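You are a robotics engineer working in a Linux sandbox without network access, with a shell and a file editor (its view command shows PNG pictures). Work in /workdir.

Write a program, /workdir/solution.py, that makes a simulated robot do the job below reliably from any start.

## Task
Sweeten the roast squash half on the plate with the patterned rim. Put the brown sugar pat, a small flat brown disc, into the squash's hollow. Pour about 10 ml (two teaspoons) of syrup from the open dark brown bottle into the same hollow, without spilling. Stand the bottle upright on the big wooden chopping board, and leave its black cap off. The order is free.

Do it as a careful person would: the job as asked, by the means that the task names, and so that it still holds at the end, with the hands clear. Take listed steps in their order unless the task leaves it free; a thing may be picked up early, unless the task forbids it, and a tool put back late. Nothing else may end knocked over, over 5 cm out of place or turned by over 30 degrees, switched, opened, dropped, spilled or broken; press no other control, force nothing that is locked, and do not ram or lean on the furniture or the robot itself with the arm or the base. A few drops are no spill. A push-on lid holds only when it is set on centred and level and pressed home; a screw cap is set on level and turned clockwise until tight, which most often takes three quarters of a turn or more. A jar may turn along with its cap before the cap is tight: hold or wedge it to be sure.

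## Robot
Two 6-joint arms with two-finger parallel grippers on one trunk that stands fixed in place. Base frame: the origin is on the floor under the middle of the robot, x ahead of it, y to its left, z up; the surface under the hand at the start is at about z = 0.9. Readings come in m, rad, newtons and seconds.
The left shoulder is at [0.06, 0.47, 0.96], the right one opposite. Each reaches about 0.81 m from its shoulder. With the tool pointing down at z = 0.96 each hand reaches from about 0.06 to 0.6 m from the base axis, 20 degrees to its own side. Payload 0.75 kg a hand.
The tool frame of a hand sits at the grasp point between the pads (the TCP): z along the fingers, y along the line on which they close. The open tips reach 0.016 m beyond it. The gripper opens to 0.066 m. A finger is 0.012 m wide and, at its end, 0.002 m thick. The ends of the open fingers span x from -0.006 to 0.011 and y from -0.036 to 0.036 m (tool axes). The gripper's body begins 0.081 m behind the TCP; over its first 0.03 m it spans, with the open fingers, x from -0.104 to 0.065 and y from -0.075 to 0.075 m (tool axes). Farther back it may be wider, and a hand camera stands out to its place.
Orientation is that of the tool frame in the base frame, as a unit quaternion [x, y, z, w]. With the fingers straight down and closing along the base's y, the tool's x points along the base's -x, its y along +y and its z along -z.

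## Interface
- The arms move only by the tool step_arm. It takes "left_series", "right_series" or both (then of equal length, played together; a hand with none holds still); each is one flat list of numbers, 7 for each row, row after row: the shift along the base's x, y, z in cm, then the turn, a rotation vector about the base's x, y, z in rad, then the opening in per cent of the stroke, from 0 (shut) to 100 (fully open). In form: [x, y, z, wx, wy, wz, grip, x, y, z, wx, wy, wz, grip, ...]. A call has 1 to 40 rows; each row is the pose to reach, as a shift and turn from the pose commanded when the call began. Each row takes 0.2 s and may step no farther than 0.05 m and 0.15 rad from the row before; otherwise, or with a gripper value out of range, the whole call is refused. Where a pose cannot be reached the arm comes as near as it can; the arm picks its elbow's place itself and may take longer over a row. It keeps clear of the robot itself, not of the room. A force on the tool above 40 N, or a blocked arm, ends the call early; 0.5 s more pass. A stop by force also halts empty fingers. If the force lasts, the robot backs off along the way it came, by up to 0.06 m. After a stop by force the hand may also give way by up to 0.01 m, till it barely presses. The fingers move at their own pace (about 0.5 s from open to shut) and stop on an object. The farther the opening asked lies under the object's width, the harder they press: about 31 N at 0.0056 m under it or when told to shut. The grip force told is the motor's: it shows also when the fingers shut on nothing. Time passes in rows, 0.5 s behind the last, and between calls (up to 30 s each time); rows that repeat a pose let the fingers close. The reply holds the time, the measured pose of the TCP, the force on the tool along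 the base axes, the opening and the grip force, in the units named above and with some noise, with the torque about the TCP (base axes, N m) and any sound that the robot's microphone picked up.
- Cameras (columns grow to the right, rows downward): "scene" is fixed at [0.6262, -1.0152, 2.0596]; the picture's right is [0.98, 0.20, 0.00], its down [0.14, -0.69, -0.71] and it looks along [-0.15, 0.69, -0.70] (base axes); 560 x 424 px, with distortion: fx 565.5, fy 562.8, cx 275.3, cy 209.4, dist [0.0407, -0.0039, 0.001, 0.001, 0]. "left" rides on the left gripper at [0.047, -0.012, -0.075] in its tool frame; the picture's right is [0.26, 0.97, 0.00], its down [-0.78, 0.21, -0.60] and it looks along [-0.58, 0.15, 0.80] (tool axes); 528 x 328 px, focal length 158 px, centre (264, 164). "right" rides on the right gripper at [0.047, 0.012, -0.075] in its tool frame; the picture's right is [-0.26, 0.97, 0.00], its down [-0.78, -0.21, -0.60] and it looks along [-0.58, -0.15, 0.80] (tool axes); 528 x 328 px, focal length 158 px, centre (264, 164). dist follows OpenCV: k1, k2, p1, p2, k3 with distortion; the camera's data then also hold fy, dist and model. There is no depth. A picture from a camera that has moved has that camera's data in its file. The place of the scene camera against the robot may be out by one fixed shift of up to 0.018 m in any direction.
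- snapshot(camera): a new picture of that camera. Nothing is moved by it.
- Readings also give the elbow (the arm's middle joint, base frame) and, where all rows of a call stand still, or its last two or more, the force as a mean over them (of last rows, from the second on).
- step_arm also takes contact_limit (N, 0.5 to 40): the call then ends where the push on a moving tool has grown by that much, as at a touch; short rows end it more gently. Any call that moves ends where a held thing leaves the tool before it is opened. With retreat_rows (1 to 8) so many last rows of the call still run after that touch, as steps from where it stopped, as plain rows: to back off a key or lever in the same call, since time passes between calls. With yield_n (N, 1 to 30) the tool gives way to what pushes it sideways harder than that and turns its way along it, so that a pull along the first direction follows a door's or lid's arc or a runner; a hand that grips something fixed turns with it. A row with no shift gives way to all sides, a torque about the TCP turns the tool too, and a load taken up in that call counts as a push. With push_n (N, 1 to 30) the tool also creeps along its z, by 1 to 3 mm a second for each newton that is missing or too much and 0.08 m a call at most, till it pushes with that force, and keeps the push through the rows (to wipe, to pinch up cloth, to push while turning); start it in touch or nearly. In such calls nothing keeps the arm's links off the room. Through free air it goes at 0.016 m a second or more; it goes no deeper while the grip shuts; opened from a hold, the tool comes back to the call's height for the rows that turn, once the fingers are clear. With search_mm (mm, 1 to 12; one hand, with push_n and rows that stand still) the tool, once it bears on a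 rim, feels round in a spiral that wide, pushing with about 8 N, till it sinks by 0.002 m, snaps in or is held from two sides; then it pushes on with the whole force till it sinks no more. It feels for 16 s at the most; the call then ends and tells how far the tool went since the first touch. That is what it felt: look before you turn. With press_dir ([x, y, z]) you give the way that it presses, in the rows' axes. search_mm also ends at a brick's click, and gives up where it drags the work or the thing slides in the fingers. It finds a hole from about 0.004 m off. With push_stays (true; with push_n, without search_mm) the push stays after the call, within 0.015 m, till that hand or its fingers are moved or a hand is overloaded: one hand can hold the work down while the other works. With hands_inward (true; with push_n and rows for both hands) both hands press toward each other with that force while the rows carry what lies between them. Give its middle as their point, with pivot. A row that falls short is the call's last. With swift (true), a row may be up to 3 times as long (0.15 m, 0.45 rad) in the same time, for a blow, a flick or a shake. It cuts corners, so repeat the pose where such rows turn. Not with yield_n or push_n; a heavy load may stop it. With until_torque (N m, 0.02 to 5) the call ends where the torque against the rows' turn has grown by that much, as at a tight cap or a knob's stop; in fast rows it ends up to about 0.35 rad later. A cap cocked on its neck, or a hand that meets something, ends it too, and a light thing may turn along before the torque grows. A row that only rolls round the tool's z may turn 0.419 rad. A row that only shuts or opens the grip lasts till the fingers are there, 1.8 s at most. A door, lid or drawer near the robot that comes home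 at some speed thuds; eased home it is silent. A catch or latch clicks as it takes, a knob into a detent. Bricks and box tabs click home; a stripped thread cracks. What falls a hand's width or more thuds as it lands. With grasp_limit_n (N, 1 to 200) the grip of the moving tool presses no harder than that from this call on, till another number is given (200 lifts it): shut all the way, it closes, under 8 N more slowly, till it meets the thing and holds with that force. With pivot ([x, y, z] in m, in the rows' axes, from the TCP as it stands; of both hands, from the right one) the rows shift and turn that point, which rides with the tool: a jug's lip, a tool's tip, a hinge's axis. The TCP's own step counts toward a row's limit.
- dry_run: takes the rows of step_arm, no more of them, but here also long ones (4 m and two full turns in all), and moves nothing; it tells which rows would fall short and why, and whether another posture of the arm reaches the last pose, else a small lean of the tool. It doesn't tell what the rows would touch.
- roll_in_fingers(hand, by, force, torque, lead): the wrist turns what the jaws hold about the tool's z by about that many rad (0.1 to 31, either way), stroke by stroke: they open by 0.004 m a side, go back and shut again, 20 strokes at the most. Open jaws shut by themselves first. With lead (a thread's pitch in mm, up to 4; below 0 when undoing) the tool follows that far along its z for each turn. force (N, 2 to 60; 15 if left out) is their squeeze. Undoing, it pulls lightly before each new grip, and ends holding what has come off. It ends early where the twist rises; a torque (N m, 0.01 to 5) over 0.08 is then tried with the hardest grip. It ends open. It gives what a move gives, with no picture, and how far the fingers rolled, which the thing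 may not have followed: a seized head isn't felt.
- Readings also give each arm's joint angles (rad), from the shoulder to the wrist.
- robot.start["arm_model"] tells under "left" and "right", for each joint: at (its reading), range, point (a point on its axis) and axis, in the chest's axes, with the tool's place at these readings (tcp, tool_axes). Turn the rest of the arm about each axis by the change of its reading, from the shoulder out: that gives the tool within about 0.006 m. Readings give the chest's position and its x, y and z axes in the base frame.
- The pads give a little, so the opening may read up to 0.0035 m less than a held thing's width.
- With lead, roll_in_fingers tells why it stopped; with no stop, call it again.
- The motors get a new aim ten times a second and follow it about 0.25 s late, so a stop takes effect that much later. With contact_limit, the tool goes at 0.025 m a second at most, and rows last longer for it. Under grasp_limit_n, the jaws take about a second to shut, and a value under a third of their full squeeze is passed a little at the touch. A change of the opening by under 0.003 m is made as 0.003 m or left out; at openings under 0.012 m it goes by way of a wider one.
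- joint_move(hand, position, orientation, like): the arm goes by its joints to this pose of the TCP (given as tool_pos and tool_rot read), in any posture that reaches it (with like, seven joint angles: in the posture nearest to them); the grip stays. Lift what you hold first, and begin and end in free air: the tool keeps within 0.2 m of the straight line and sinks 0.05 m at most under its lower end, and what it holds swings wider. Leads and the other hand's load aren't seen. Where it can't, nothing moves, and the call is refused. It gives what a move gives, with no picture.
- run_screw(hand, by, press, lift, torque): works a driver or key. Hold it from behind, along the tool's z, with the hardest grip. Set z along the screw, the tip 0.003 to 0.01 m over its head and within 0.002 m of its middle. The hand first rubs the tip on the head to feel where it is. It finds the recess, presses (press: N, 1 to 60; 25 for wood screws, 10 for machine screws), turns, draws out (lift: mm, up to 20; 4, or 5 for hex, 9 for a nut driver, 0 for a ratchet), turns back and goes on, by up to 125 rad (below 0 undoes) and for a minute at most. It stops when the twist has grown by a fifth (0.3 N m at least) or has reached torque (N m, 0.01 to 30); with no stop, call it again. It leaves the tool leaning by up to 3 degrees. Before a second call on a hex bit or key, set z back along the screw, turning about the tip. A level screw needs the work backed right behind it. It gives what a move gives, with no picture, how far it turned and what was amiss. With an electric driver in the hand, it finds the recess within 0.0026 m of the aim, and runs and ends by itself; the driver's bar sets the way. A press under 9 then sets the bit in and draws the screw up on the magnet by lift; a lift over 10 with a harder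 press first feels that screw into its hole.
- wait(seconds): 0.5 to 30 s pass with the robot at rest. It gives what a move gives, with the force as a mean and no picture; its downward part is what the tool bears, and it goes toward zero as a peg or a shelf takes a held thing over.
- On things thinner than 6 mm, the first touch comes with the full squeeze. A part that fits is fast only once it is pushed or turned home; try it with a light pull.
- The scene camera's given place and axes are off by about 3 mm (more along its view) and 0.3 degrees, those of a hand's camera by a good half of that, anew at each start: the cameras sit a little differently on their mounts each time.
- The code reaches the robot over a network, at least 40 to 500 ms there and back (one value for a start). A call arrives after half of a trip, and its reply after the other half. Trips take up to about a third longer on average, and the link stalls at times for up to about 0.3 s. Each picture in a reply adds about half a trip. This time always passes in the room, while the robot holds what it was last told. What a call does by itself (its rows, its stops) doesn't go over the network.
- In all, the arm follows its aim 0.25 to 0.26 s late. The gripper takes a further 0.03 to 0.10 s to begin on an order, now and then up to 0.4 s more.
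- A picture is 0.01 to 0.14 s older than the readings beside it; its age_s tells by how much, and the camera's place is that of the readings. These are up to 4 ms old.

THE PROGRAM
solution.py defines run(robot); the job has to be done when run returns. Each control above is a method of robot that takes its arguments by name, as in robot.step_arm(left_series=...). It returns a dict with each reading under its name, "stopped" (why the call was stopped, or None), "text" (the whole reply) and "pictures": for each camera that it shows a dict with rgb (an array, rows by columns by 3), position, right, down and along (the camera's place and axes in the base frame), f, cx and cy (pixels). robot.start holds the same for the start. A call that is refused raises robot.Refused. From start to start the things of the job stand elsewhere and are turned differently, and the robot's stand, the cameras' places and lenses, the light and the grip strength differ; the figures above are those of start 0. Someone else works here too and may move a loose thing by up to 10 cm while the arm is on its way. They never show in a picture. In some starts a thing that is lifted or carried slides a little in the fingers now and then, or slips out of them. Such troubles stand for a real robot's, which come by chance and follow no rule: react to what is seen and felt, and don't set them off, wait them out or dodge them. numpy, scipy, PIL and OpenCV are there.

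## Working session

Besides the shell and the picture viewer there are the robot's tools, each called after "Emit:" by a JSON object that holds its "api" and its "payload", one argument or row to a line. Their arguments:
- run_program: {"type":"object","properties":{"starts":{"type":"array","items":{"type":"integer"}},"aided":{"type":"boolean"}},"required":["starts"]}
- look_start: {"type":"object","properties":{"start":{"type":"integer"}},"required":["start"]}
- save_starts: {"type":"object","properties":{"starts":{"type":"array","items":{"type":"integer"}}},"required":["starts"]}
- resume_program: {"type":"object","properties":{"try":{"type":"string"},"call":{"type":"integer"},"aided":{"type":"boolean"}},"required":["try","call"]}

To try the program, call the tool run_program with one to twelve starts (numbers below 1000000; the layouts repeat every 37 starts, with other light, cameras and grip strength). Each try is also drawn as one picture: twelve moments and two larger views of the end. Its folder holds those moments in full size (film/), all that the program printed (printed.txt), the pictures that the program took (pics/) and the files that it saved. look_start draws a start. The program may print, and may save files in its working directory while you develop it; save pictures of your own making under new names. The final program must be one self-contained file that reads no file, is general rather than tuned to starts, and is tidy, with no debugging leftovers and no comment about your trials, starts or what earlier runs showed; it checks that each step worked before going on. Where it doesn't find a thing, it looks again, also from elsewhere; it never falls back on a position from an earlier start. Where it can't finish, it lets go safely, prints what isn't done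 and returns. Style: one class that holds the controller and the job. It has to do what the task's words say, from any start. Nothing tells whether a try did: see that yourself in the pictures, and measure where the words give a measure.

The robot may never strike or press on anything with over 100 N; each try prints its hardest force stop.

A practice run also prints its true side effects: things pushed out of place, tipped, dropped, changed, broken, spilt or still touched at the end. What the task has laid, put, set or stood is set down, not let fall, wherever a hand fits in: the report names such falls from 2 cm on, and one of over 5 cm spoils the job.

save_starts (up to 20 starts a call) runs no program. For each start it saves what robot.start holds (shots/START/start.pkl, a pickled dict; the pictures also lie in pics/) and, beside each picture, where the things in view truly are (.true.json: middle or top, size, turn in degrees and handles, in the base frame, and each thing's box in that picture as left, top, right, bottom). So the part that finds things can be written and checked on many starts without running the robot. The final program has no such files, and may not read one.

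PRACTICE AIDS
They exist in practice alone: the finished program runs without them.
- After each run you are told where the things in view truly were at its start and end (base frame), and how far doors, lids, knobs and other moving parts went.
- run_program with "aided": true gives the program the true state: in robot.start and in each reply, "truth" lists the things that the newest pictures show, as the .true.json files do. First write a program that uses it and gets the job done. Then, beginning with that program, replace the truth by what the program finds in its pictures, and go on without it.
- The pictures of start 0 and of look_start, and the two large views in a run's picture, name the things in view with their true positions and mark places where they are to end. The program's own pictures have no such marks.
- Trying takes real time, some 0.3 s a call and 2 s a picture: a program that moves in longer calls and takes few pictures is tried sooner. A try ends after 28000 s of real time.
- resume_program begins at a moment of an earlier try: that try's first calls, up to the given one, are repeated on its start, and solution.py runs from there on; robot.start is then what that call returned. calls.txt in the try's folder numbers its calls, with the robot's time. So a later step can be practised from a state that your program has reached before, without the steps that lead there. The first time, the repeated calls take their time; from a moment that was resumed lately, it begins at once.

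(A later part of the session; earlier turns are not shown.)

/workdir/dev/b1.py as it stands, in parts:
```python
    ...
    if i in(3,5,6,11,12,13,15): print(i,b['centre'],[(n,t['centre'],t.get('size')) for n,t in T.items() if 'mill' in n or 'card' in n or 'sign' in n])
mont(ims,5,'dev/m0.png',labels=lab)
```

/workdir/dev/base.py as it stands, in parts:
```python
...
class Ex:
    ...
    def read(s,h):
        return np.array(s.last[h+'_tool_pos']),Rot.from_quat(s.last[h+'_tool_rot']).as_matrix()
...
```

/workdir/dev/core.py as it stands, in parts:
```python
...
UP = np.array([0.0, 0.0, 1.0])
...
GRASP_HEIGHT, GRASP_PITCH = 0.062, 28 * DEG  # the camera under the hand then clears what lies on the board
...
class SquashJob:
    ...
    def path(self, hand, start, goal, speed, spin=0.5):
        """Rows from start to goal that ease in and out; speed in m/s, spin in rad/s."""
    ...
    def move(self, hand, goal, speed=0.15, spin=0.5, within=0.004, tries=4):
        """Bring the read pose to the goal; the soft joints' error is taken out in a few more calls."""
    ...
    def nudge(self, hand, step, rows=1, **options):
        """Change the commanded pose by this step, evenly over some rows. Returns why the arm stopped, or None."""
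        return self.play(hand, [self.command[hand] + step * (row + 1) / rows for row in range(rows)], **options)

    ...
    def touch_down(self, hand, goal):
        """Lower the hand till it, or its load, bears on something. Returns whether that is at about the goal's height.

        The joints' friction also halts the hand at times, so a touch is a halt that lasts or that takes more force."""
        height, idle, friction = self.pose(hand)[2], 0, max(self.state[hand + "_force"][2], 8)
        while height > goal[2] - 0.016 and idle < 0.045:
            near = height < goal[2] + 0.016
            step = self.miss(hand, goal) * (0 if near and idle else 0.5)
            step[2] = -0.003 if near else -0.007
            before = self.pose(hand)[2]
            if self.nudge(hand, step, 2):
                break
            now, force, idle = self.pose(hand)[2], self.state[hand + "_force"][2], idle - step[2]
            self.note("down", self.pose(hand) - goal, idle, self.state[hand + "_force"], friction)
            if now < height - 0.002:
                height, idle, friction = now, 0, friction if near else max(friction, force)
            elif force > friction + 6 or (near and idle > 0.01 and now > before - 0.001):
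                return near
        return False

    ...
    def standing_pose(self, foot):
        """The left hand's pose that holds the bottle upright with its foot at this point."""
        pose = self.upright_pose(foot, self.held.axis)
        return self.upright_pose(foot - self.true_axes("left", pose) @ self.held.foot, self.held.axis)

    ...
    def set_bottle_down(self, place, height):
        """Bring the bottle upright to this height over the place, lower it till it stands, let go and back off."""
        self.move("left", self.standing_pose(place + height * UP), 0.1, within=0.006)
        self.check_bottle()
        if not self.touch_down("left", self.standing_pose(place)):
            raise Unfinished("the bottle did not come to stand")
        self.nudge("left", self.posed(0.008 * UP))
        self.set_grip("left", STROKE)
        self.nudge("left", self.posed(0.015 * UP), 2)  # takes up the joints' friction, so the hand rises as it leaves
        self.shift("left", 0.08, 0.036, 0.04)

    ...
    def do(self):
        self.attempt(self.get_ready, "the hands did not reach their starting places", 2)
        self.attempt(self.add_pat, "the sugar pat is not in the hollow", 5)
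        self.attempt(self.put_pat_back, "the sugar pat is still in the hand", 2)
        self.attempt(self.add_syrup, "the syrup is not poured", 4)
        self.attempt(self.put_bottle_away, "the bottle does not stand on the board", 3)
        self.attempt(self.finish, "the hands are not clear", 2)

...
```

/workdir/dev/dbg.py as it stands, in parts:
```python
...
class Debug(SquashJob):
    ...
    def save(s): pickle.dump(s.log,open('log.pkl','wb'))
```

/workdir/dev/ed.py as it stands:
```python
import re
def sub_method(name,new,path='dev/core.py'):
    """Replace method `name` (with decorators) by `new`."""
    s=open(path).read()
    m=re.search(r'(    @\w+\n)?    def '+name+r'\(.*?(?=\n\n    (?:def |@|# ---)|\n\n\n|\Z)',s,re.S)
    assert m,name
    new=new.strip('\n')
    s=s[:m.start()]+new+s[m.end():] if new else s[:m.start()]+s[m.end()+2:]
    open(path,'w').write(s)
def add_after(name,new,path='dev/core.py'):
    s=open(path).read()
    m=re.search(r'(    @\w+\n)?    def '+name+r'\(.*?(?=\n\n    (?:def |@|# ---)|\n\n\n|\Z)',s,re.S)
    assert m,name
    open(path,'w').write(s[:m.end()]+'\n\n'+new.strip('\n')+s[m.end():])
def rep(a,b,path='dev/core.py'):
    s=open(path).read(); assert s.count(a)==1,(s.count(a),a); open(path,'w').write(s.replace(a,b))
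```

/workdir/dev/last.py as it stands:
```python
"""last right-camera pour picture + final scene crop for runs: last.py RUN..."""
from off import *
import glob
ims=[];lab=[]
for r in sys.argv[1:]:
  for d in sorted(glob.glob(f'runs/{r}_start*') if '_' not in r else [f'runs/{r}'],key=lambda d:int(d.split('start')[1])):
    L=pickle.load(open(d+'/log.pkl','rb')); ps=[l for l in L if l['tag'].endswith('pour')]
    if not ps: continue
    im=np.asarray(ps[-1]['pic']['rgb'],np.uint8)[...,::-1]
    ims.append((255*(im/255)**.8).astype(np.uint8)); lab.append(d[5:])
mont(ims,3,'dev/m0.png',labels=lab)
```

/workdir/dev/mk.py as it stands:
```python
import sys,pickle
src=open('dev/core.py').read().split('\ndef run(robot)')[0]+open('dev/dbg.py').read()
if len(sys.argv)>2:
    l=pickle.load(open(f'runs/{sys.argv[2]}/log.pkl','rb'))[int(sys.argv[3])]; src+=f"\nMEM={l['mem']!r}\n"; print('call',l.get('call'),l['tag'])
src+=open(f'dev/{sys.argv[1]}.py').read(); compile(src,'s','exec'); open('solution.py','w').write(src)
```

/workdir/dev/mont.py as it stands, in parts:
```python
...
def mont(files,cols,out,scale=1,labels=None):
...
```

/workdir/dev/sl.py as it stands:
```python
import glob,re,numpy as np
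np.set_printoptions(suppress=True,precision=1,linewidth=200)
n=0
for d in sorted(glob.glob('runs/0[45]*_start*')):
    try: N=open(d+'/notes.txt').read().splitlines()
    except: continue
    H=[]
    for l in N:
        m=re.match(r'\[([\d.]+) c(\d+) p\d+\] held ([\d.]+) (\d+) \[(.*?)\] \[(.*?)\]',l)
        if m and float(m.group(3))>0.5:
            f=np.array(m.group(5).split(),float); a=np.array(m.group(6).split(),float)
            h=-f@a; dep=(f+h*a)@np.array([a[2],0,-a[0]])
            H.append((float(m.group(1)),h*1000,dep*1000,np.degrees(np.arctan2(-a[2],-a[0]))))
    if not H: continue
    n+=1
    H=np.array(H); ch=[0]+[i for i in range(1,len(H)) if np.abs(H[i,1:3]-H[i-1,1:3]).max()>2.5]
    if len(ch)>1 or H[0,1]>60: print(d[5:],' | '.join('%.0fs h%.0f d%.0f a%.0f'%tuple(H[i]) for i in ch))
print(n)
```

Emit:
{"api": "run_program", "payload": {
  "starts": [114,117,122,91,92,93,111,112,113,115],
  "aided": true
}}

```text
start 114: the program ran to its end; ended at 221 s after 174 calls; force stops 0; side effects: none; picture: runs/058_start114/film.png
truly, at the start (base frame, m): brown sugar pat middle [0.259, -0.376, 0.905], turned -138.0 degrees; squash top [0.41, -0.15, 0.919], turned -90.0 degrees; maple syrup bottle middle [0.378, 0.108, 0.975], turned 90.0 degrees; roast squash half middle [0.406, -0.157, 0.927], turned -90.0 degrees; butcher block board middle [0.782, 0.398, 0.919], turned 85.0 degrees; patterned plate middle [0.41, -0.15, 0.913], turned -90.0 degrees; syrup bottle cap middle [0.45, 0.2, 0.909], turned -90.0 degrees; mug middle [0.66, -0.21, 0.947], turned 110.0 degrees; sign card middle [0.595, 0.271, 0.938], turned 84.0 degrees
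truly, at the end (base frame, m): squash top [0.41, -0.151, 0.919], turned -91.0 degrees; maple syrup bottle middle [0.691, 0.202, 1.013], turned 115.0 degrees; roast squash half middle [0.406, -0.158, 0.927], turned -91.0 degrees; butcher block board middle [0.782, 0.398, 0.919], turned 85.0 degrees; pepper mill plunger middle [0.587, 0.428, 1.13], slid to -0.0 (shut 0.0, open 0.016); pepper mill barrel middle [0.587, 0.428, 1.064], turned 85.0 degrees; mill crank middle [0.628, 0.394, 1.061], turned to 0.0 degrees (shut 0.0, open 360.0); steel pepper mill middle [0.587, 0.428, 0.982], turned 85.0 degrees; patterned plate middle [0.41, -0.15, 0.913], turned -90.0 degrees; mill hatch middle [0.65, 0.399, 1.016], turned to 0.0 degrees (shut 0.0, open 40.0); chrome crank mill middle [0.647, 0.423, 0.995], turned 7.0 degrees; syrup bottle cap middle [0.45, 0.2, 0.909], turned -90.0 degrees; sign card middle [0.595, 0.271, 0.938], turned 84.0 degrees; cinnamon stick middle [0.631, 0.67, 0.942], turned 84.0 degrees; cinnamon stick middle [0.65, 0.665, 0.942], turned 89.0 degrees
truly, parts that move: pepper mill plunger slides from 0 (shut) to 16 (open) mm: -0 at the start, -0 to -0 on the way, -0 at the end; mill crank turns from 0 (shut) to 360 (open) degrees: 0 at the start, 0 to 0 on the way, 0 at the end; mill hatch turns from 0 (shut) to 40 (open) degrees: 0 at the start, 0 to 0 on the way, 0 at the end; top baking cabinet drawer slides from 0 (shut) to 475 (open) mm: 0 at the start, 0 to 0 on the way, 0 at the end; second baking cabinet drawer slides from 0 (shut) to 475 (open) mm: 0 at the start, 0 to 0 on the way, 0 at the end; dial turns from 0 (shut) to 355 (open) degrees: 0 at the start, 0 to 0 on the way, 0 at the end

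start 117: the program ran to its end; ended at 208 s after 174 calls; force stops 0; side effects: none; picture: runs/058_start117/film.png
truly, at the start (base frame, m): brown sugar pat middle [0.357, -0.395, 0.905], turned 6.0 degrees; squash top [0.41, -0.1, 0.919], turned -90.0 degrees; maple syrup bottle middle [0.473, 0.173, 0.975], turned -138.0 degrees; roast squash half middle [0.406, -0.107, 0.927], turned -90.0 degrees; butcher block board middle [0.77, 0.447, 0.919], turned 93.0 degrees; patterned plate middle [0.41, -0.1, 0.913], turned -90.0 degrees; syrup bottle cap middle [0.45, 0.25, 0.909], turned -90.0 degrees; sign card middle [0.601, 0.297, 0.938], turned 92.0 degrees; mug middle [0.66, -0.16, 0.947], turned 110.0 degrees; pepper mill plunger middle [0.572, 0.451, 1.13], slid to -0.0 (shut 0.0, open 0.016)
truly, at the end (base frame, m): squash top [0.41, -0.1, 0.919], turned -90.0 degrees; maple syrup bottle middle [0.703, 0.219, 1.013], turned -119.0 degrees; roast squash half middle [0.406, -0.107, 0.927], turned -90.0 degrees; butcher block board middle [0.77, 0.447, 0.919], turned 93.0 degrees; pepper mill plunger middle [0.572, 0.451, 1.13], slid to -0.0 (shut 0.0, open 0.016); pepper mill barrel middle [0.572, 0.451, 1.064], turned 93.0 degrees; mill crank middle [0.618, 0.423, 1.061], turned to 0.0 degrees (shut 0.0, open 360.0); steel pepper mill middle [0.572, 0.451, 0.982], turned 93.0 degrees; mill hatch middle [0.639, 0.431, 1.016], turned to 0.0 degrees (shut 0.0, open 40.0); chrome crank mill middle [0.632, 0.455, 0.995], turned 15.0 degrees; syrup bottle cap middle [0.45, 0.25, 0.909], turned -90.0 degrees; sign card middle [0.601, 0.297, 0.938], turned 92.0 degrees; patterned plate middle [0.41, -0.1, 0.913], turned -90.0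 degrees; cinnamon stick middle [0.567, 0.699, 0.942], turned 87.0 degrees; cinnamon stick middle [0.586, 0.697, 0.942], turned 92.0 degrees; cinnamon stick middle [0.605, 0.695, 0.942], turned 97.0 degrees
truly, parts that move: pepper mill plunger slides from 0 (shut) to 16 (open) mm: -0 at the start, -0 to -0 on the way, -0 at the end; mill crank turns from 0 (shut) to 360 (open) degrees: 0 at the start, 0 to 0 on the way, 0 at the end; mill hatch turns from 0 (shut) to 40 (open) degrees: 0 at the start, 0 to 0 on the way, 0 at the end; top baking cabinet drawer slides from 0 (shut) to 475 (open) mm: 0 at the start, 0 to 0 on the way, 0 at the end; dial turns from 0 (shut) to 355 (open) degrees: 0 at the start, 0 to 0 on the way, 0 at the end; kitchen scale tare button slides from 0 (shut) to 2 (open) mm: -0 at the start, -0 to -0 on the way, -0 at the end

start 122: the program ran to its end; ended at 233 s after 178 calls; force stops 0; side effects: none; picture: runs/058_start122/film.png
truly, at the start (base frame, m): brown sugar pat middle [0.331, -0.325, 0.905], turned -87.0 degrees; squash top [0.41, -0.1, 0.919], turned -90.0 degrees; maple syrup bottle middle [0.387, 0.111, 0.975], turned -24.0 degrees; roast squash half middle [0.406, -0.107, 0.927], turned -90.0 degrees; butcher block board middle [0.809, 0.446, 0.919], turned 87.0 degrees; patterned plate middle [0.41, -0.1, 0.913], turned -90.0 degrees; syrup bottle cap middle [0.45, 0.25, 0.909], turned -90.0 degrees
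truly, at the end (base frame, m): squash top [0.41, -0.1, 0.919], turned -89.0 degrees; maple syrup bottle middle [0.711, 0.26, 1.013], turned 5.0 degrees; roast squash half middle [0.406, -0.107, 0.927], turned -89.0 degrees; butcher block board middle [0.809, 0.446, 0.919], turned 87.0 degrees; pepper mill plunger middle [0.613, 0.47, 1.13], slid to -0.0 (shut 0.0, open 0.016); pepper mill barrel middle [0.613, 0.47, 1.064], turned 87.0 degrees; mill crank middle [0.656, 0.437, 1.061], turned to 0.0 degrees (shut 0.0, open 360.0); steel pepper mill middle [0.613, 0.47, 0.982], turned 87.0 degrees; mill hatch middle [0.677, 0.443, 1.016], turned to 0.0 degrees (shut 0.0, open 40.0); syrup bottle cap middle [0.45, 0.25, 0.909], turned -90.0 degrees; chrome crank mill middle [0.673, 0.467, 0.995], turned 9.0 degrees; patterned plate middle [0.41, -0.1, 0.913], turned -90.0 degrees; sign card middle [0.626, 0.313, 0.938], turned 86.0 degrees
truly, parts that move: pepper mill plunger slides from 0 (shut) to 16 (open) mm: -0 at the start, -0 to -0 on the way, -0 at the end; mill crank turns from 0 (shut) to 360 (open) degrees: 0 at the start, 0 to 0 on the way, 0 at the end; mill hatch turns from 0 (shut) to 40 (open) degrees: 0 at the start, 0 to 0 on the way, 0 at the end; top baking cabinet drawer slides from 0 (shut) to 475 (open) mm: 0 at the start, 0 to 0 on the way, 0 at the end; second baking cabinet drawer slides from 0 (shut) to 475 (open) mm: 0 at the start, 0 to 0 on the way, 0 at the end; dial turns from 0 (shut) to 355 (open) degrees: 0 at the start, 0 to 0 on the way, 0 at the end; kitchen scale tare button slides from 0 (shut) to 2 (open) mm: -0 at the start, -0 to -0 on the way, -0 at the end

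start 91: the program ran to its end; ended at 226 s after 178 calls; force stops 0; side effects: none; picture: runs/058_start91/film.png
truly, at the start (base frame, m): brown sugar pat middle [0.321, -0.317, 0.905], turned 50.0 degrees; squash top [0.41, 0.0, 0.919], turned -90.0 degrees; maple syrup bottle middle [0.427, 0.267, 0.975], turned 152.0 degrees; roast squash half middle [0.406, -0.007, 0.927], turned -90.0 degrees; butcher block board middle [0.774, 0.533, 0.919], turned -90.0 degrees; syrup bottle cap middle [0.45, 0.35, 0.909], turned -90.0 degrees; patterned plate middle [0.41, 0.0, 0.913], turned -90.0 degrees; steel vanilla cup middle [0.615, 0.282, 0.953], turned -90.0 degrees; top baking cabinet drawer middle [0.477, -0.37, 0.779], slid to 0.0 (shut 0.0, open 0.475)
truly, at the end (base frame, m): squash top [0.41, 0.0, 0.919], turned -90.0 degrees; maple syrup bottle middle [0.719, 0.553, 1.013], turned -170.0 degrees; roast squash half middle [0.406, -0.007, 0.927], turned -90.0 degrees; butcher block board middle [0.774, 0.533, 0.919], turned -90.0 degrees; syrup bottle cap middle [0.45, 0.35, 0.909], turned -90.0 degrees; cinnamon stick middle [0.603, 0.437, 0.942], turned -148.0 degrees; spice grater middle [0.576, 0.625, 0.947], turned -93.0 degrees; steel vanilla cup middle [0.615, 0.282, 0.953], turned -90.0 degrees
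truly, parts that move: top baking cabinet drawer slides from 0 (shut) to 475 (open) mm: 0 at the start, 0 to 0 on the way, 0 at the end; second baking cabinet drawer slides from 0 (shut) to 475 (open) mm: 0 at the start, 0 to 0 on the way, 0 at the end; dial turns from 0 (shut) to 355 (open) degrees: 0 at the start, 0 to 0 on the way, 0 at the end; mill crank turns from 0 (shut) to 360 (open) degrees: 0 at the start, 0 to 0 on the way, 0 at the end; pepper mill plunger slides from 0 (shut) to 16 (open) mm: -0 at the start, -0 to -0 on the way, -0 at the end; mill hatch turns from 0 (shut) to 40 (open) degrees: 0 at the start, 0 to 0 on the way, 0 at the end

start 92: the program ran to its end; ended at 229 s after 159 calls; force stops 0; side effects: none; picture: runs/058_start92/film.png
truly, at the start (base frame, m): brown sugar pat middle [0.462, -0.439, 0.905], turned 24.0 degrees; squash top [0.41, -0.15, 0.919], turned -90.0 degrees; maple syrup bottle middle [0.388, 0.117, 0.975], turned 53.0 degrees; roast squash half middle [0.406, -0.157, 0.927], turned -90.0 degrees; butcher block board middle [0.774, 0.383, 0.919], turned -90.0 degrees; patterned plate middle [0.41, -0.15, 0.913], turned -90.0 degrees; syrup bottle cap middle [0.45, 0.2, 0.909], turned -90.0 degrees; steel vanilla cup middle [0.615, 0.132, 0.953], turned -90.0 degrees; cinnamon stick middle [0.603, 0.287, 0.942], turned -148.0 degrees
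truly, at the end (base frame, m): squash top [0.41, -0.15, 0.919], turned -90.0 degrees; maple syrup bottle middle [0.721, 0.41, 1.013], turned 93.0 degrees; roast squash half middle [0.406, -0.157, 0.927], turned -90.0 degrees; butcher block board middle [0.774, 0.383, 0.919], turned -90.0 degrees; spice grater middle [0.576, 0.475, 0.947], turned -93.0 degrees; patterned plate middle [0.41, -0.15, 0.913], turned -90.0 degrees; cinnamon stick middle [0.603, 0.287, 0.942], turned -148.0 degrees; syrup bottle cap middle [0.45, 0.2, 0.909], turned -90.0 degrees; tongs middle [0.686, -0.32, 0.915], turned 0.0 degrees
truly, parts that move: top baking cabinet drawer slides from 0 (shut) to 475 (open) mm: 0 at the start, 0 to 0 on the way, 0 at the end; toaster oven door turns from 0 (shut) to 88 (open) degrees: -0 at the start, -0 to -0 on the way, -0 at the end; dial turns from 0 (shut) to 355 (open) degrees: 0 at the start, 0 to 0 on the way, 0 at the end; kitchen scale tare button slides from 0 (shut) to 2 (open) mm: -0 at the start, -0 to -0 on the way, -0 at the end; mill crank turns from 0 (shut) to 360 (open) degrees: 0 at the start, 0 to 0 on the way, 0 at the end; pepper mill plunger slides from 0 (shut) to 16 (open) mm: -0 at the start, -0 to -0 on the way, -0 at the end

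start 93: the program ran to its end; ended at 268 s after 170 calls; force stops 0; side effects: none; picture: runs/058_start93/film.png
truly, at the start (base frame, m): brown sugar pat middle [0.303, -0.321, 0.905], turned 86.0 degrees; squash top [0.41, -0.05, 0.919], turned -90.0 degrees; maple syrup bottle middle [0.478, 0.167, 0.975], turned 85.0 degrees; roast squash half middle [0.406, -0.057, 0.927], turned -90.0 degrees; butcher block board middle [0.774, 0.483, 0.919], turned -90.0 degrees; patterned plate middle [0.41, -0.05, 0.913], turned -90.0 degrees; syrup bottle cap middle [0.45, 0.3, 0.909], turned -90.0 degrees; steel vanilla cup middle [0.615, 0.232, 0.953], turned -90.0 degrees; cinnamon stick middle [0.603, 0.387, 0.942], turned -148.0 degrees; mug middle [0.66, -0.11, 0.947], turned 110.0 degrees
truly, at the end (base frame, m): squash top [0.41, -0.05, 0.919], turned -90.0 degrees; maple syrup bottle middle [0.712, 0.474, 1.013], turned 122.0 degrees; roast squash half middle [0.406, -0.057, 0.927], turned -90.0 degrees; butcher block board middle [0.774, 0.483, 0.919], turned -90.0 degrees; syrup bottle cap middle [0.45, 0.3, 0.909], turned -90.0 degrees; spice grater middle [0.576, 0.575, 0.947], turned -93.0 degrees; cinnamon stick middle [0.603, 0.387, 0.942], turned -148.0 degrees; steel vanilla cup middle [0.615, 0.232, 0.953], turned -90.0 degrees; patterned plate middle [0.41, -0.05, 0.913], turned -90.0 degrees
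truly, parts that move: top baking cabinet drawer slides from 0 (shut) to 475 (open) mm: 0 at the start, 0 to 0 on the way, 0 at the end; dial turns from 0 (shut) to 355 (open) degrees: 0 at the start, 0 to 0 on the way, 0 at the end; kitchen scale tare button slides from 0 (shut) to 2 (open) mm: -0 at the start, -0 to -0 on the way, -0 at the end; mill crank turns from 0 (shut) to 360 (open) degrees: 0 at the start, 0 to 0 on the way, 0 at the end; pepper mill plunger slides from 0 (shut) to 16 (open) mm: -0 at the start, -0 to -0 on the way, -0 at the end

start 111: the program ran to its end; ended at 221 s after 164 calls; force stops 0; side effects: none; picture: runs/058_start111/film.png
truly, at the start (base frame, m): brown sugar pat middle [0.281, -0.401, 0.905], turned -172.0 degrees; squash top [0.41, -0.1, 0.919], turned -90.0 degrees; maple syrup bottle middle [0.435, 0.129, 0.975], turned -25.0 degrees; roast squash half middle [0.406, -0.107, 0.927], turned -90.0 degrees; butcher block board middle [0.774, 0.433, 0.919], turned -90.0 degrees; patterned plate middle [0.41, -0.1, 0.913], turned -90.0 degrees; syrup bottle cap middle [0.45, 0.25, 0.909], turned -90.0 degrees; steel vanilla cup middle [0.615, 0.182, 0.953], turned -90.0 degrees; mug middle [0.66, -0.16, 0.947], turned 110.0 degrees; tongs middle [0.686, -0.27, 0.915], turned 0.0 degrees
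truly, at the end (base frame, m): squash top [0.409, -0.101, 0.919], turned -89.0 degrees; maple syrup bottle middle [0.713, 0.46, 1.013], turned 18.0 degrees; roast squash half middle [0.405, -0.108, 0.927], turned -89.0 degrees; butcher block board middle [0.774, 0.433, 0.919], turned -90.0 degrees; spice grater middle [0.576, 0.525, 0.947], turned -93.0 degrees; syrup bottle cap middle [0.45, 0.25, 0.909], turned -90.0 degrees; cinnamon stick middle [0.603, 0.337, 0.942], turned -148.0 degrees; patterned plate middle [0.41, -0.1, 0.913], turned -90.0 degrees
truly, parts that move: top baking cabinet drawer slides from 0 (shut) to 475 (open) mm: 0 at the start, 0 to 0 on the way, 0 at the end; second baking cabinet drawer slides from 0 (shut) to 475 (open) mm: 0 at the start, 0 to 0 on the way, 0 at the end; dial turns from 0 (shut) to 355 (open) degrees: 0 at the start, 0 to 0 on the way, 0 at the end; mill crank turns from 0 (shut) to 360 (open) degrees: 0 at the start, 0 to 0 on the way, 0 at the end; pepper mill plunger slides from 0 (shut) to 16 (open) mm: -0 at the start, -0 to -0 on the way, -0 at the end

start 112: the program ran to its end; ended at 197 s after 164 calls; force stops 0; side effects: none; picture: runs/058_start112/film.png
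truly, at the start (base frame, m): brown sugar pat middle [0.285, -0.331, 0.905], turned -13.0 degrees; squash top [0.41, -0.1, 0.919], turned -90.0 degrees; maple syrup bottle middle [0.35, 0.217, 0.975], turned 178.0 degrees; roast squash half middle [0.406, -0.107, 0.927], turned -90.0 degrees; butcher block board middle [0.774, 0.433, 0.919], turned -90.0 degrees; patterned plate middle [0.41, -0.1, 0.913], turned -90.0 degrees; syrup bottle cap middle [0.45, 0.25, 0.909], turned -90.0 degrees; steel vanilla cup middle [0.615, 0.182, 0.953], turned -90.0 degrees; cinnamon stick middle [0.603, 0.337, 0.942], turned -148.0 degrees
truly, at the end (base frame, m): squash top [0.41, -0.1, 0.919], turned -89.0 degrees; maple syrup bottle middle [0.713, 0.469, 1.013], turned -143.0 degrees; roast squash half middle [0.406, -0.107, 0.927], turned -89.0 degrees; butcher block board middle [0.774, 0.433, 0.919], turned -90.0 degrees; spice grater middle [0.576, 0.525, 0.947], turned -93.0 degrees; syrup bottle cap middle [0.45, 0.25, 0.909], turned -90.0 degrees; cinnamon stick middle [0.603, 0.337, 0.942], turned -148.0 degrees; patterned plate middle [0.41, -0.1, 0.913], turned -90.0 degrees
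truly, parts that move: top baking cabinet drawer slides from 0 (shut) to 475 (open) mm: 0 at the start, 0 to 0 on the way, 0 at the end; dial turns from 0 (shut) to 355 (open) degrees: 0 at the start, 0 to 0 on the way, 0 at the end; kitchen scale tare button slides from 0 (shut) to 2 (open) mm: -0 at the start, -0 to -0 on the way, -0 at the end; mill crank turns from 0 (shut) to 360 (open) degrees: 0 at the start, 0 to 0 on the way, 0 at the end; pepper mill plunger slides from 0 (shut) to 16 (open) mm: -0 at the start, -0 to -0 on the way, -0 at the end

start 113: the program ran to its end; ended at 207 s after 177 calls; force stops 0; side effects: none; picture: runs/058_start113/film.png
truly, at the start (base frame, m): brown sugar pat middle [0.28, -0.336, 0.905], turned 69.0 degrees; squash top [0.41, -0.05, 0.919], turned -90.0 degrees; maple syrup bottle middle [0.484, 0.22, 0.975], turned -1.0 degrees; roast squash half middle [0.406, -0.057, 0.927], turned -90.0 degrees; butcher block board middle [0.774, 0.483, 0.919], turned -90.0 degrees; patterned plate middle [0.41, -0.05, 0.913], turned -90.0 degrees; syrup bottle cap middle [0.45, 0.3, 0.909], turned -90.0 degrees; steel vanilla cup middle [0.615, 0.232, 0.953], turned -90.0 degrees; mug middle [0.66, -0.11, 0.947], turned 110.0 degrees
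truly, at the end (base frame, m): squash top [0.41, -0.05, 0.919], turned -90.0 degrees; maple syrup bottle middle [0.715, 0.499, 1.013], turned 31.0 degrees; roast squash half middle [0.406, -0.057, 0.927], turned -90.0 degrees; butcher block board middle [0.774, 0.483, 0.919], turned -90.0 degrees; syrup bottle cap middle [0.45, 0.3, 0.909], turned -90.0 degrees; spice grater middle [0.577, 0.575, 0.947], turned -93.0 degrees; cinnamon stick middle [0.603, 0.387, 0.942], turned -148.0 degrees; steel vanilla cup middle [0.615, 0.232, 0.953], turned -90.0 degrees; patterned plate middle [0.41, -0.05, 0.913], turned -90.0 degrees
truly, parts that move: top baking cabinet drawer slides from 0 (shut) to 475 (open) mm: 0 at the start, 0 to 0 on the way, 0 at the end; second baking cabinet drawer slides from 0 (shut) to 475 (open) mm: 0 at the start, 0 to 0 on the way, 0 at the end; dial turns from 0 (shut) to 355 (open) degrees: 0 at the start, 0 to 0 on the way, 0 at the end; mill crank turns from 0 (shut) to 360 (open) degrees: 0 at the start, 0 to 0 on the way, 0 at the end; pepper mill plunger slides from 0 (shut) to 16 (open) mm: -0 at the start, -0 to -0 on the way, -0 at the end

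start 115: the program ran to its end; ended at 274 s after 177 calls; force stops 0; side effects: none; picture: runs/058_start115/film.png
truly, at the start (base frame, m): brown sugar pat middle [0.359, -0.332, 0.905], turned 38.0 degrees; squash top [0.41, -0.15, 0.919], turned -90.0 degrees; maple syrup bottle middle [0.44, 0.113, 0.975], turned -136.0 degrees; roast squash half middle [0.406, -0.157, 0.927], turned -90.0 degrees; butcher block board middle [0.774, 0.383, 0.919], turned -90.0 degrees; patterned plate middle [0.41, -0.15, 0.913], turned -90.0 degrees; syrup bottle cap middle [0.45, 0.2, 0.909], turned -90.0 degrees; steel vanilla cup middle [0.615, 0.132, 0.953], turned -90.0 degrees; cinnamon stick middle [0.603, 0.287, 0.942], turned -148.0 degrees
truly, at the end (base frame, m): squash top [0.41, -0.15, 0.919], turned -90.0 degrees; maple syrup bottle middle [0.72, 0.419, 1.013], turned -82.0 degrees; roast squash half middle [0.406, -0.157, 0.927], turned -90.0 degrees; butcher block board middle [0.774, 0.383, 0.919], turned -90.0 degrees; spice grater middle [0.577, 0.475, 0.947], turned -93.0 degrees; patterned plate middle [0.41, -0.15, 0.913], turned -90.0 degrees; cinnamon stick middle [0.603, 0.287, 0.942], turned -148.0 degrees; syrup bottle cap middle [0.45, 0.2, 0.909], turned -90.0 degrees
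truly, parts that move: top baking cabinet drawer slides from 0 (shut) to 475 (open) mm: 0 at the start, 0 to 0 on the way, 0 at the end; second baking cabinet drawer slides from 0 (shut) to 475 (open) mm: 0 at the start, 0 to 0 on the way, 0 at the end; dial turns from 0 (shut) to 355 (open) degrees: 0 at the start, 0 to 0 on the way, 0 at the end; kitchen scale tare button slides from 0 (shut) to 2 (open) mm: -0 at the start, -0 to -0 on the way, -0 at the end; mill crank turns from 0 (shut) to 360 (open) degrees: 0 at the start, 0 to 0 on the way, 0 at the end; pepper mill plunger slides from 0 (shut) to 16 (open) mm: -0 at the start, -0 to -0 on the way, -0 at the end
```

```bash
cd /workdir; python3 dev/rq.py 058; python3 dev/sl.py | grep "^05[78]"; python3 - <<'EOF'
s=open('dev/last.py').read().replace("ims.append((255*(im/255)**.8).astype(np.uint8))","ims.append(np.ascontiguousarray((255*(im/255)**.8).astype(np.uint8)[0:290,110:440]))").replace("mont(ims,3","mont(ims,5")
open('dev/last.py','w').write(s)
EOF
python3 dev/last.py 058
```

```text
058_start91  dose 2.2 3.9 5.3 7.9 10.1 => ['10.1062'] lip [ -6   4 142] pat [[0, 1, 4]] h [62] 62 F (29, '33r') 
058_start92  dose 1.7 3.6 5.5 7.7 9.8 => ['9.7561'] lip [ -7  -9 138] pat [[-2, -1, 4]] h [63] 63 F (27, '137l') 
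058_start93  dose 2.6 4.3 6.4 8.6 10.4 => ['10.509'] lip [  4   2 143] pat [[-1, 0, 4]] h [62] 62 F (27, '144l') 
058_start111  dose 1.9 4.0 6.2 8.2 9.7 => ['9.8332'] lip [ -2   1 136] pat [[-1, -1, 4]] h [63] 63 F (27, '18r') 
058_start112  dose 0.7 2.1 4.5 6.3 8.6 10.7 => ['10.5649'] lip [ -3  -3 141] pat [[-3, -1, 4]] h [63] 63 F (22, '137l') 
058_start113  dose 0.6 2.5 4.2 6.5 8.4 10.0 => ['9.9436'] lip [ -2  -1 139] pat [[-3, -3, 4]] h [62] 63 F (24, '153l') 
058_start114  dose 1.4 3.0 5.5 7.6 9.5 => ['9.8254'] lip [  0  -2 138] pat [[-2, -4, 4]] h [62] 69 F (35, '147l') 
058_start115  dose 1.7 3.0 5.6 7.8 9.6 => ['9.6245'] lip [  2   1 139] pat [[-1, -1, 4]] h [63] 74 F (29, '155l') 
058_start117  dose 1.5 3.2 5.5 7.5 9.7 => ['9.8705'] lip [ -1   6 135] pat [[-1, 2, 4]] h [61] 61 F (37, '144l') 
058_start122  dose 1.5 3.3 5.2 7.7 9.7 => ['9.6631'] lip [ -3  -1 143] pat [[-2, -1, 4]] h [61] 61 F (34, '153l') 
057_start77 99s h61 d-7 a34
057_start79 84s h62 d-6 a34
057_start80 76s h60 d-5 a34
057_start89 101s h61 d-4 a34 | 112s h64 d-5 a36 | 138s h67 d-6 a36
057_start90 93s h60 d-4 a34
058_start111 77s h63 d-6 a31
058_start112 75s h63 d-6 a30
058_start113 77s h62 d-4 a30
058_start114 80s h62 d-4 a30 | 88s h66 d-5 a34
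058_start115 106s h63 d-4 a30 | 116s h67 d-8 a29 | 223s h73 d-14 a34
058_start117 73s h61 d-5 a30
058_start122 90s h61 d-5 a30
058_start91 88s h62 d-5 a30
058_start92 85s h63 d-5 a29
058_start93 99s h62 d-4 a30
```

View /workdir/dev/m0.png

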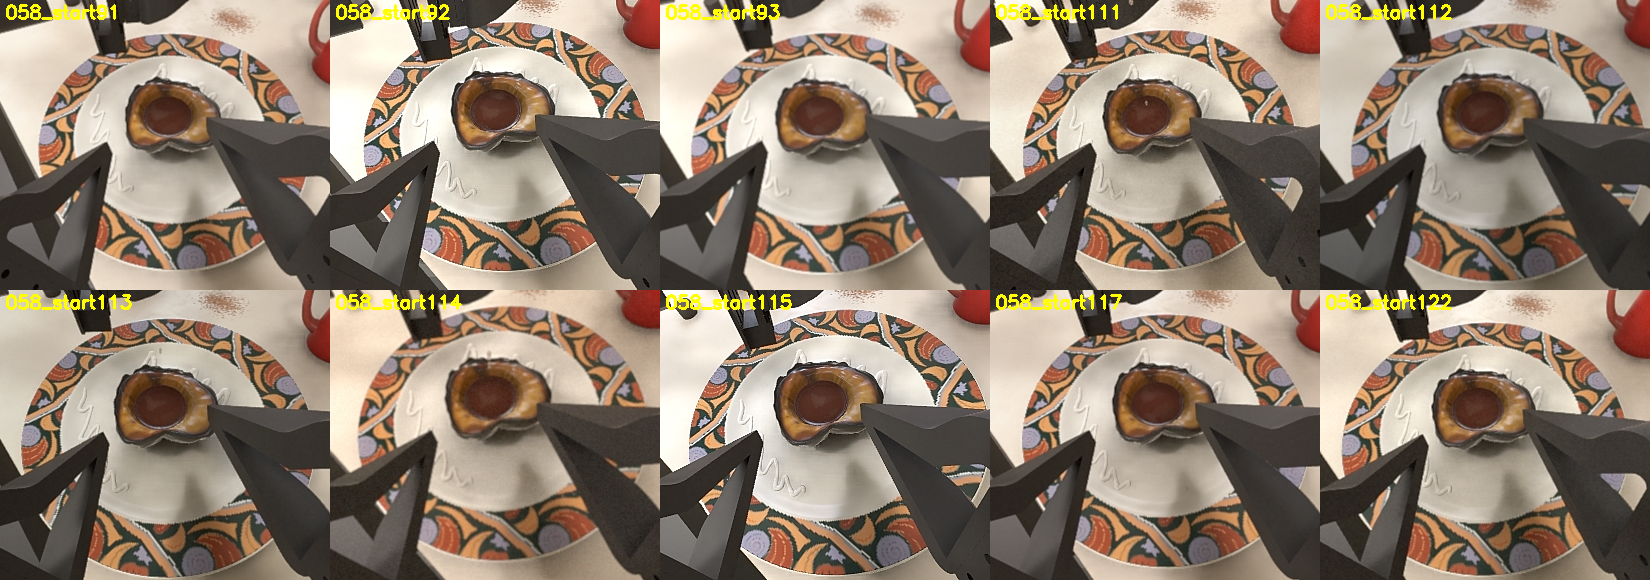

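```bash
cd /workdir; sed -n '/^14[1-9] /p;/^15[0-3] /p' runs/058_start117/moves.txt | cut -c1-125; echo;  sed -n '/^14[2-9] /p;/^15[0-2] /p' runs/058_start114/moves.txt | cut -c1-125
```

```text
141 170.7 step_arm l nudge 1 [0.708 0.214 1.038] [33.5, -14.6, 0.1] [ 0.38  0.66  0.96 -0.01  0.54  0.04] 0.0524 
142 171.4 step_arm l nudge 1 [0.706 0.215 1.05 ] [32.8, -12.5, 2.7] [ 0.38  0.63  0.97 -0.01  0.54  0.04] 0.0524 
144 172.6 step_arm l nudge 2 [0.705 0.216 1.043] [33.9, -13.8, 1.8] [ 0.38  0.63  1.   -0.01  0.51  0.03] 0.0524 
145 173.6 step_arm l nudge 2 [0.705 0.216 1.038] [32.1, -13.2, 0.3] [ 0.38  0.63  1.02 -0.    0.49  0.03] 0.0524 
146 174.6 step_arm l nudge 2 [0.705 0.216 1.033] [29.6, -12.0, 0.3] [ 0.38  0.63  1.03 -0.    0.46  0.03] 0.0524 
147 175.5 step_arm l nudge 2 [0.705 0.216 1.03 ] [27.9, -11.5, 1.8] [ 0.38  0.63  1.05 -0.    0.45  0.03] 0.0524 
148 176.5 step_arm l nudge 2 [0.705 0.217 1.024] [26.0, -9.7, 0.6] [ 0.38  0.63  1.07 -0.01  0.42  0.03] 0.0524 
149 177.7 step_arm l nudge 2 [0.704 0.216 1.02 ] [19.9, -8.2, -0.2] [ 0.38  0.63  1.08 -0.    0.41  0.02] 0.0524 
150 178.7 step_arm l nudge 2 [0.704 0.217 1.019] [3.3, -1.5, -2.9] [ 0.38  0.63  1.09 -0.01  0.4   0.04] 0.0524 
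151 179.6 step_arm l nudge 2 [0.705 0.216 1.02 ] [12.2, -5.6, 2.1] [ 0.38  0.63  1.09 -0.01  0.39  0.04] 0.0524 
152 180.6 step_arm l nudge 2 [0.703 0.215 1.014] [11.3, -6.6, 4.0] [0.38 0.63 1.1  0.02 0.39 0.01] 0.0524 
153 181.6 step_arm l nudge 2 [0.704 0.217 1.013] [-13.8, 5.2, -4.1] [ 0.38  0.63  1.1  -0.    0.39  0.03] 0.0524 

142 183.5 step_arm l nudge 1 [0.701 0.205 1.047] [-19.8, 8.2, -9.4] [0.39 0.65 0.92 0.01 0.6  0.06] 0.0538 
143 184.3 step_arm l nudge 1 [0.7   0.203 1.045] [25.4, -8.5, 2.7] [0.39 0.65 0.93 0.   0.6  0.07] 0.0538 
144 185.2 step_arm l nudge 1 [0.7   0.202 1.046] [20.9, -7.7, -3.1] [0.39 0.65 0.93 0.   0.6  0.06] 0.0538 
145 186.0 step_arm l nudge 1 [0.698 0.203 1.055] [19.0, -7.7, -4.4] [0.4  0.64 0.93 0.   0.6  0.06] 0.0538 
147 187.3 step_arm l nudge 2 [0.697 0.203 1.051] [31.3, -14.7, 1.5] [0.39 0.63 0.96 0.01 0.57 0.06] 0.0538 
148 188.4 step_arm l nudge 2 [0.698 0.204 1.047] [28.8, -12.6, 1.9] [0.39 0.63 0.98 0.01 0.55 0.06] 0.0538 
149 189.4 step_arm l nudge 2 [0.697 0.205 1.038] [27.7, -12.2, 0.0] [0.39 0.63 1.01 0.01 0.52 0.05] 0.0538 
150 190.5 step_arm l nudge 2 [0.697 0.206 1.034] [26.9, -10.4, 0.9] [ 0.39  0.62  1.03 -0.    0.5   0.07] 0.0538 
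151 191.5 step_arm l nudge 2 [0.696 0.205 1.029] [25.3, -9.7, 0.7] [ 0.4   0.62  1.05 -0.01  0.48  0.08] 0.0538 
152 192.6 step_arm l nudge 2 [0.695 0.204 1.027] [20.9, -8.9, -0.6] [0.4  0.62 1.06 0.   0.46 0.07] 0.0538 
```

```bash
cd /workdir; cat > dev/e40.py <<'EOF'
import sys; sys.path.insert(0,'dev')
from ed import *
rep('''            if self.nudge(hand, step, 2):
                break
''','''            self.nudge(hand, step, 2)
''')
rep('self.move("left", self.standing_pose(place + height * UP), 0.1, within=0.006)','self.move("left", self.standing_pose(place + height * UP), 0.1, within=0.02, tries=2)')
EOF
python3 dev/e40.py; cat > dev/slip.py <<'EOF'
class Slip(Debug):
    """The first grasp of the bottle is made too high, as after a slide."""
    def take_bottle(s):
        global GRASP_HEIGHT
        keep=GRASP_HEIGHT
        if not hasattr(s,'once'): s.once=1; GRASP_HEIGHT=0.09
        try: super().take_bottle()
        finally: GRASP_HEIGHT=keep
def run(robot):
    e=Slip(robot)
    try: e.do()
    finally: e.save()
EOF
python3 dev/mk.py slip
```

```text
(no output)
```

Emit:
{"api": "run_program", "payload": {
  "starts": [117,151,159,118],
  "aided": true
}}

```text
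start 117: the program ran to its end; ended at 244 s after 201 calls; force stops 0; side effects: none; picture: runs/059_start117/film.png
truly, at the start (base frame, m): brown sugar pat middle [0.357, -0.395, 0.905], turned 6.0 degrees; squash top [0.41, -0.1, 0.919], turned -90.0 degrees; maple syrup bottle middle [0.473, 0.173, 0.975], turned -138.0 degrees; roast squash half middle [0.406, -0.107, 0.927], turned -90.0 degrees; butcher block board middle [0.77, 0.447, 0.919], turned 93.0 degrees; patterned plate middle [0.41, -0.1, 0.913], turned -90.0 degrees; syrup bottle cap middle [0.45, 0.25, 0.909], turned -90.0 degrees; sign card middle [0.601, 0.297, 0.938], turned 92.0 degrees; mug middle [0.66, -0.16, 0.947], turned 110.0 degrees; pepper mill plunger middle [0.572, 0.451, 1.13], slid to -0.0 (shut 0.0, open 0.016)
truly, at the end (base frame, m): squash top [0.41, -0.1, 0.919], turned -90.0 degrees; maple syrup bottle middle [0.655, 0.586, 1.013], turned -89.0 degrees; roast squash half middle [0.406, -0.107, 0.927], turned -90.0 degrees; butcher block board middle [0.77, 0.447, 0.919], turned 93.0 degrees; pepper mill plunger middle [0.572, 0.451, 1.13], slid to -0.0 (shut 0.0, open 0.016); pepper mill barrel middle [0.572, 0.451, 1.064], turned 93.0 degrees; mill crank middle [0.618, 0.423, 1.061], turned to 0.0 degrees (shut 0.0, open 360.0); steel pepper mill middle [0.572, 0.451, 0.982], turned 93.0 degrees; mill hatch middle [0.639, 0.431, 1.016], turned to 0.0 degrees (shut 0.0, open 40.0); chrome crank mill middle [0.632, 0.455, 0.995], turned 15.0 degrees; syrup bottle cap middle [0.45, 0.25, 0.909], turned -90.0 degrees; sign card middle [0.601, 0.297, 0.938], turned 92.0 degrees; cinnamon stick middle [0.567, 0.699, 0.942], turned 87.0 degrees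; patterned plate middle [0.41, -0.1, 0.913], turned -90.0 degrees; cinnamon stick middle [0.586, 0.697, 0.942], turned 92.0 degrees; cinnamon stick middle [0.605, 0.695, 0.942], turned 97.0 degrees
truly, parts that move: pepper mill plunger slides from 0 (shut) to 16 (open) mm: -0 at the start, -0 to -0 on the way, -0 at the end; mill crank turns from 0 (shut) to 360 (open) degrees: 0 at the start, 0 to 0 on the way, 0 at the end; mill hatch turns from 0 (shut) to 40 (open) degrees: 0 at the start, 0 to 0 on the way, 0 at the end; top baking cabinet drawer slides from 0 (shut) to 475 (open) mm: 0 at the start, 0 to 0 on the way, 0 at the end; dial turns from 0 (shut) to 355 (open) degrees: 0 at the start, 0 to 0 on the way, 0 at the end; kitchen scale tare button slides from 0 (shut) to 2 (open) mm: -0 at the start, -0 to -0 on the way, -0 at the end

start 151: the program ran to its end; ended at 260 s after 202 calls; force stops 0; side effects: none; picture: runs/059_start151/film.png
truly, at the start (base frame, m): brown sugar pat middle [0.259, -0.376, 0.905], turned -138.0 degrees; squash top [0.41, -0.15, 0.919], turned -90.0 degrees; maple syrup bottle middle [0.378, 0.108, 0.975], turned 90.0 degrees; roast squash half middle [0.406, -0.157, 0.927], turned -90.0 degrees; butcher block board middle [0.782, 0.398, 0.919], turned 85.0 degrees; patterned plate middle [0.41, -0.15, 0.913], turned -90.0 degrees; syrup bottle cap middle [0.45, 0.2, 0.909], turned -90.0 degrees; mug middle [0.66, -0.21, 0.947], turned 110.0 degrees; sign card middle [0.595, 0.271, 0.938], turned 84.0 degrees
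truly, at the end (base frame, m): squash top [0.41, -0.15, 0.919], turned -90.0 degrees; maple syrup bottle middle [0.69, 0.203, 1.013], turned 118.0 degrees; roast squash half middle [0.406, -0.157, 0.927], turned -90.0 degrees; butcher block board middle [0.782, 0.398, 0.919], turned 85.0 degrees; pepper mill plunger middle [0.587, 0.428, 1.13], slid to -0.0 (shut 0.0, open 0.016); pepper mill barrel middle [0.587, 0.428, 1.064], turned 85.0 degrees; mill crank middle [0.629, 0.393, 1.061], turned to 0.0 degrees (shut 0.0, open 360.0); steel pepper mill middle [0.587, 0.428, 0.982], turned 85.0 degrees; patterned plate middle [0.41, -0.15, 0.913], turned -90.0 degrees; mill hatch middle [0.65, 0.399, 1.016], turned to 0.0 degrees (shut 0.0, open 40.0); chrome crank mill middle [0.647, 0.423, 0.995], turned 7.0 degrees; syrup bottle cap middle [0.45, 0.2, 0.909], turned -90.0 degrees; sign card middle [0.595, 0.271, 0.938], turned 84.0 degrees; cinnamon stick middle [0.613, 0.674, 0.942], turned 79.0 degrees; tongs middle [0.686, -0.321, 0.915], turned 0.0 degrees
truly, parts that move: pepper mill plunger slides from 0 (shut) to 16 (open) mm: -0 at the start, -0 to -0 on the way, -0 at the end; mill crank turns from 0 (shut) to 360 (open) degrees: 0 at the start, 0 to 0 on the way, 0 at the end; mill hatch turns from 0 (shut) to 40 (open) degrees: 0 at the start, 0 to 0 on the way, 0 at the end; top baking cabinet drawer slides from 0 (shut) to 475 (open) mm: 0 at the start, 0 to 0 on the way, 0 at the end; second baking cabinet drawer slides from 0 (shut) to 475 (open) mm: 0 at the start, 0 to 0 on the way, 0 at the end; dial turns from 0 (shut) to 355 (open) degrees: 0 at the start, 0 to 0 on the way, 0 at the end; kitchen scale tare button slides from 0 (shut) to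 2 (open) mm: -0 at the start, -0 to -0 on the way, -0 at the end

start 159: the program ran to its end; ended at 235 s after 198 calls; force stops 0; side effects: none; picture: runs/059_start159/film.png
truly, at the start (base frame, m): brown sugar pat middle [0.331, -0.325, 0.905], turned -87.0 degrees; squash top [0.41, -0.1, 0.919], turned -90.0 degrees; maple syrup bottle middle [0.387, 0.111, 0.975], turned -24.0 degrees; roast squash half middle [0.406, -0.107, 0.927], turned -90.0 degrees; butcher block board middle [0.809, 0.446, 0.919], turned 87.0 degrees; patterned plate middle [0.41, -0.1, 0.913], turned -90.0 degrees; syrup bottle cap middle [0.45, 0.25, 0.909], turned -90.0 degrees
truly, at the end (base frame, m): squash top [0.408, -0.099, 0.919], turned -90.0 degrees; maple syrup bottle middle [0.716, 0.258, 1.013], turned 6.0 degrees; roast squash half middle [0.404, -0.107, 0.927], turned -90.0 degrees; butcher block board middle [0.809, 0.446, 0.919], turned 87.0 degrees; pepper mill plunger middle [0.613, 0.47, 1.13], slid to -0.0 (shut 0.0, open 0.016); pepper mill barrel middle [0.613, 0.47, 1.064], turned 87.0 degrees; mill crank middle [0.656, 0.437, 1.061], turned to 0.0 degrees (shut 0.0, open 360.0); steel pepper mill middle [0.613, 0.47, 0.982], turned 87.0 degrees; mill hatch middle [0.677, 0.443, 1.016], turned to 0.0 degrees (shut 0.0, open 40.0); syrup bottle cap middle [0.45, 0.25, 0.909], turned -90.0 degrees; chrome crank mill middle [0.673, 0.467, 0.995], turned 9.0 degrees; patterned plate middle [0.41, -0.1, 0.913], turned -90.0 degrees; sign card middle [0.626, 0.313, 0.938], turned 86.0 degrees
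truly, parts that move: pepper mill plunger slides from 0 (shut) to 16 (open) mm: -0 at the start, -0 to -0 on the way, -0 at the end; mill crank turns from 0 (shut) to 360 (open) degrees: 0 at the start, 0 to 0 on the way, 0 at the end; mill hatch turns from 0 (shut) to 40 (open) degrees: 0 at the start, 0 to 0 on the way, 0 at the end; top baking cabinet drawer slides from 0 (shut) to 475 (open) mm: 0 at the start, 0 to 0 on the way, 0 at the end; dial turns from 0 (shut) to 355 (open) degrees: 0 at the start, 0 to 0 on the way, 0 at the end; kitchen scale tare button slides from 0 (shut) to 2 (open) mm: -0 at the start, -0 to -0 on the way, -0 at the end

start 118: the program ran to its end; ended at 272 s after 193 calls; force stops 0; side effects: none; picture: runs/059_start118/film.png
truly, at the start (base frame, m): brown sugar pat middle [0.402, -0.37, 0.905], turned 97.0 degrees; squash top [0.41, -0.05, 0.919], turned -90.0 degrees; maple syrup bottle middle [0.444, 0.171, 0.975], turned -58.0 degrees; roast squash half middle [0.406, -0.057, 0.927], turned -90.0 degrees; butcher block board middle [0.774, 0.483, 0.919], turned -90.0 degrees; patterned plate middle [0.41, -0.05, 0.913], turned -90.0 degrees; syrup bottle cap middle [0.45, 0.3, 0.909], turned -90.0 degrees; steel vanilla cup middle [0.615, 0.232, 0.953], turned -90.0 degrees; mug middle [0.66, -0.11, 0.947], turned 110.0 degrees
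truly, at the end (base frame, m): squash top [0.41, -0.05, 0.919], turned -90.0 degrees; maple syrup bottle middle [0.733, 0.479, 1.013], turned -19.0 degrees; roast squash half middle [0.406, -0.057, 0.927], turned -90.0 degrees; butcher block board middle [0.774, 0.483, 0.919], turned -90.0 degrees; syrup bottle cap middle [0.45, 0.3, 0.909], turned -90.0 degrees; spice grater middle [0.577, 0.575, 0.947], turned -93.0 degrees; cinnamon stick middle [0.603, 0.387, 0.942], turned -148.0 degrees; steel vanilla cup middle [0.615, 0.232, 0.953], turned -90.0 degrees; patterned plate middle [0.41, -0.05, 0.913], turned -90.0 degrees
truly, parts that move: top baking cabinet drawer slides from 0 (shut) to 475 (open) mm: 0 at the start, 0 to 0 on the way, 0 at the end; toaster oven door turns from 0 (shut) to 88 (open) degrees: -0 at the start, -0 to -0 on the way, -0 at the end; third baking cabinet drawer slides from 0 (shut) to 475 (open) mm: 0 at the start, 0 to 0 on the way, 0 at the end; dial turns from 0 (shut) to 355 (open) degrees: 0 at the start, 0 to 0 on the way, 0 at the end; mill crank turns from 0 (shut) to 360 (open) degrees: 0 at the start, 0 to 0 on the way, 0 at the end; pepper mill plunger slides from 0 (shut) to 16 (open) mm: -0 at the start, -0 to -0 on the way, -0 at the end
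```

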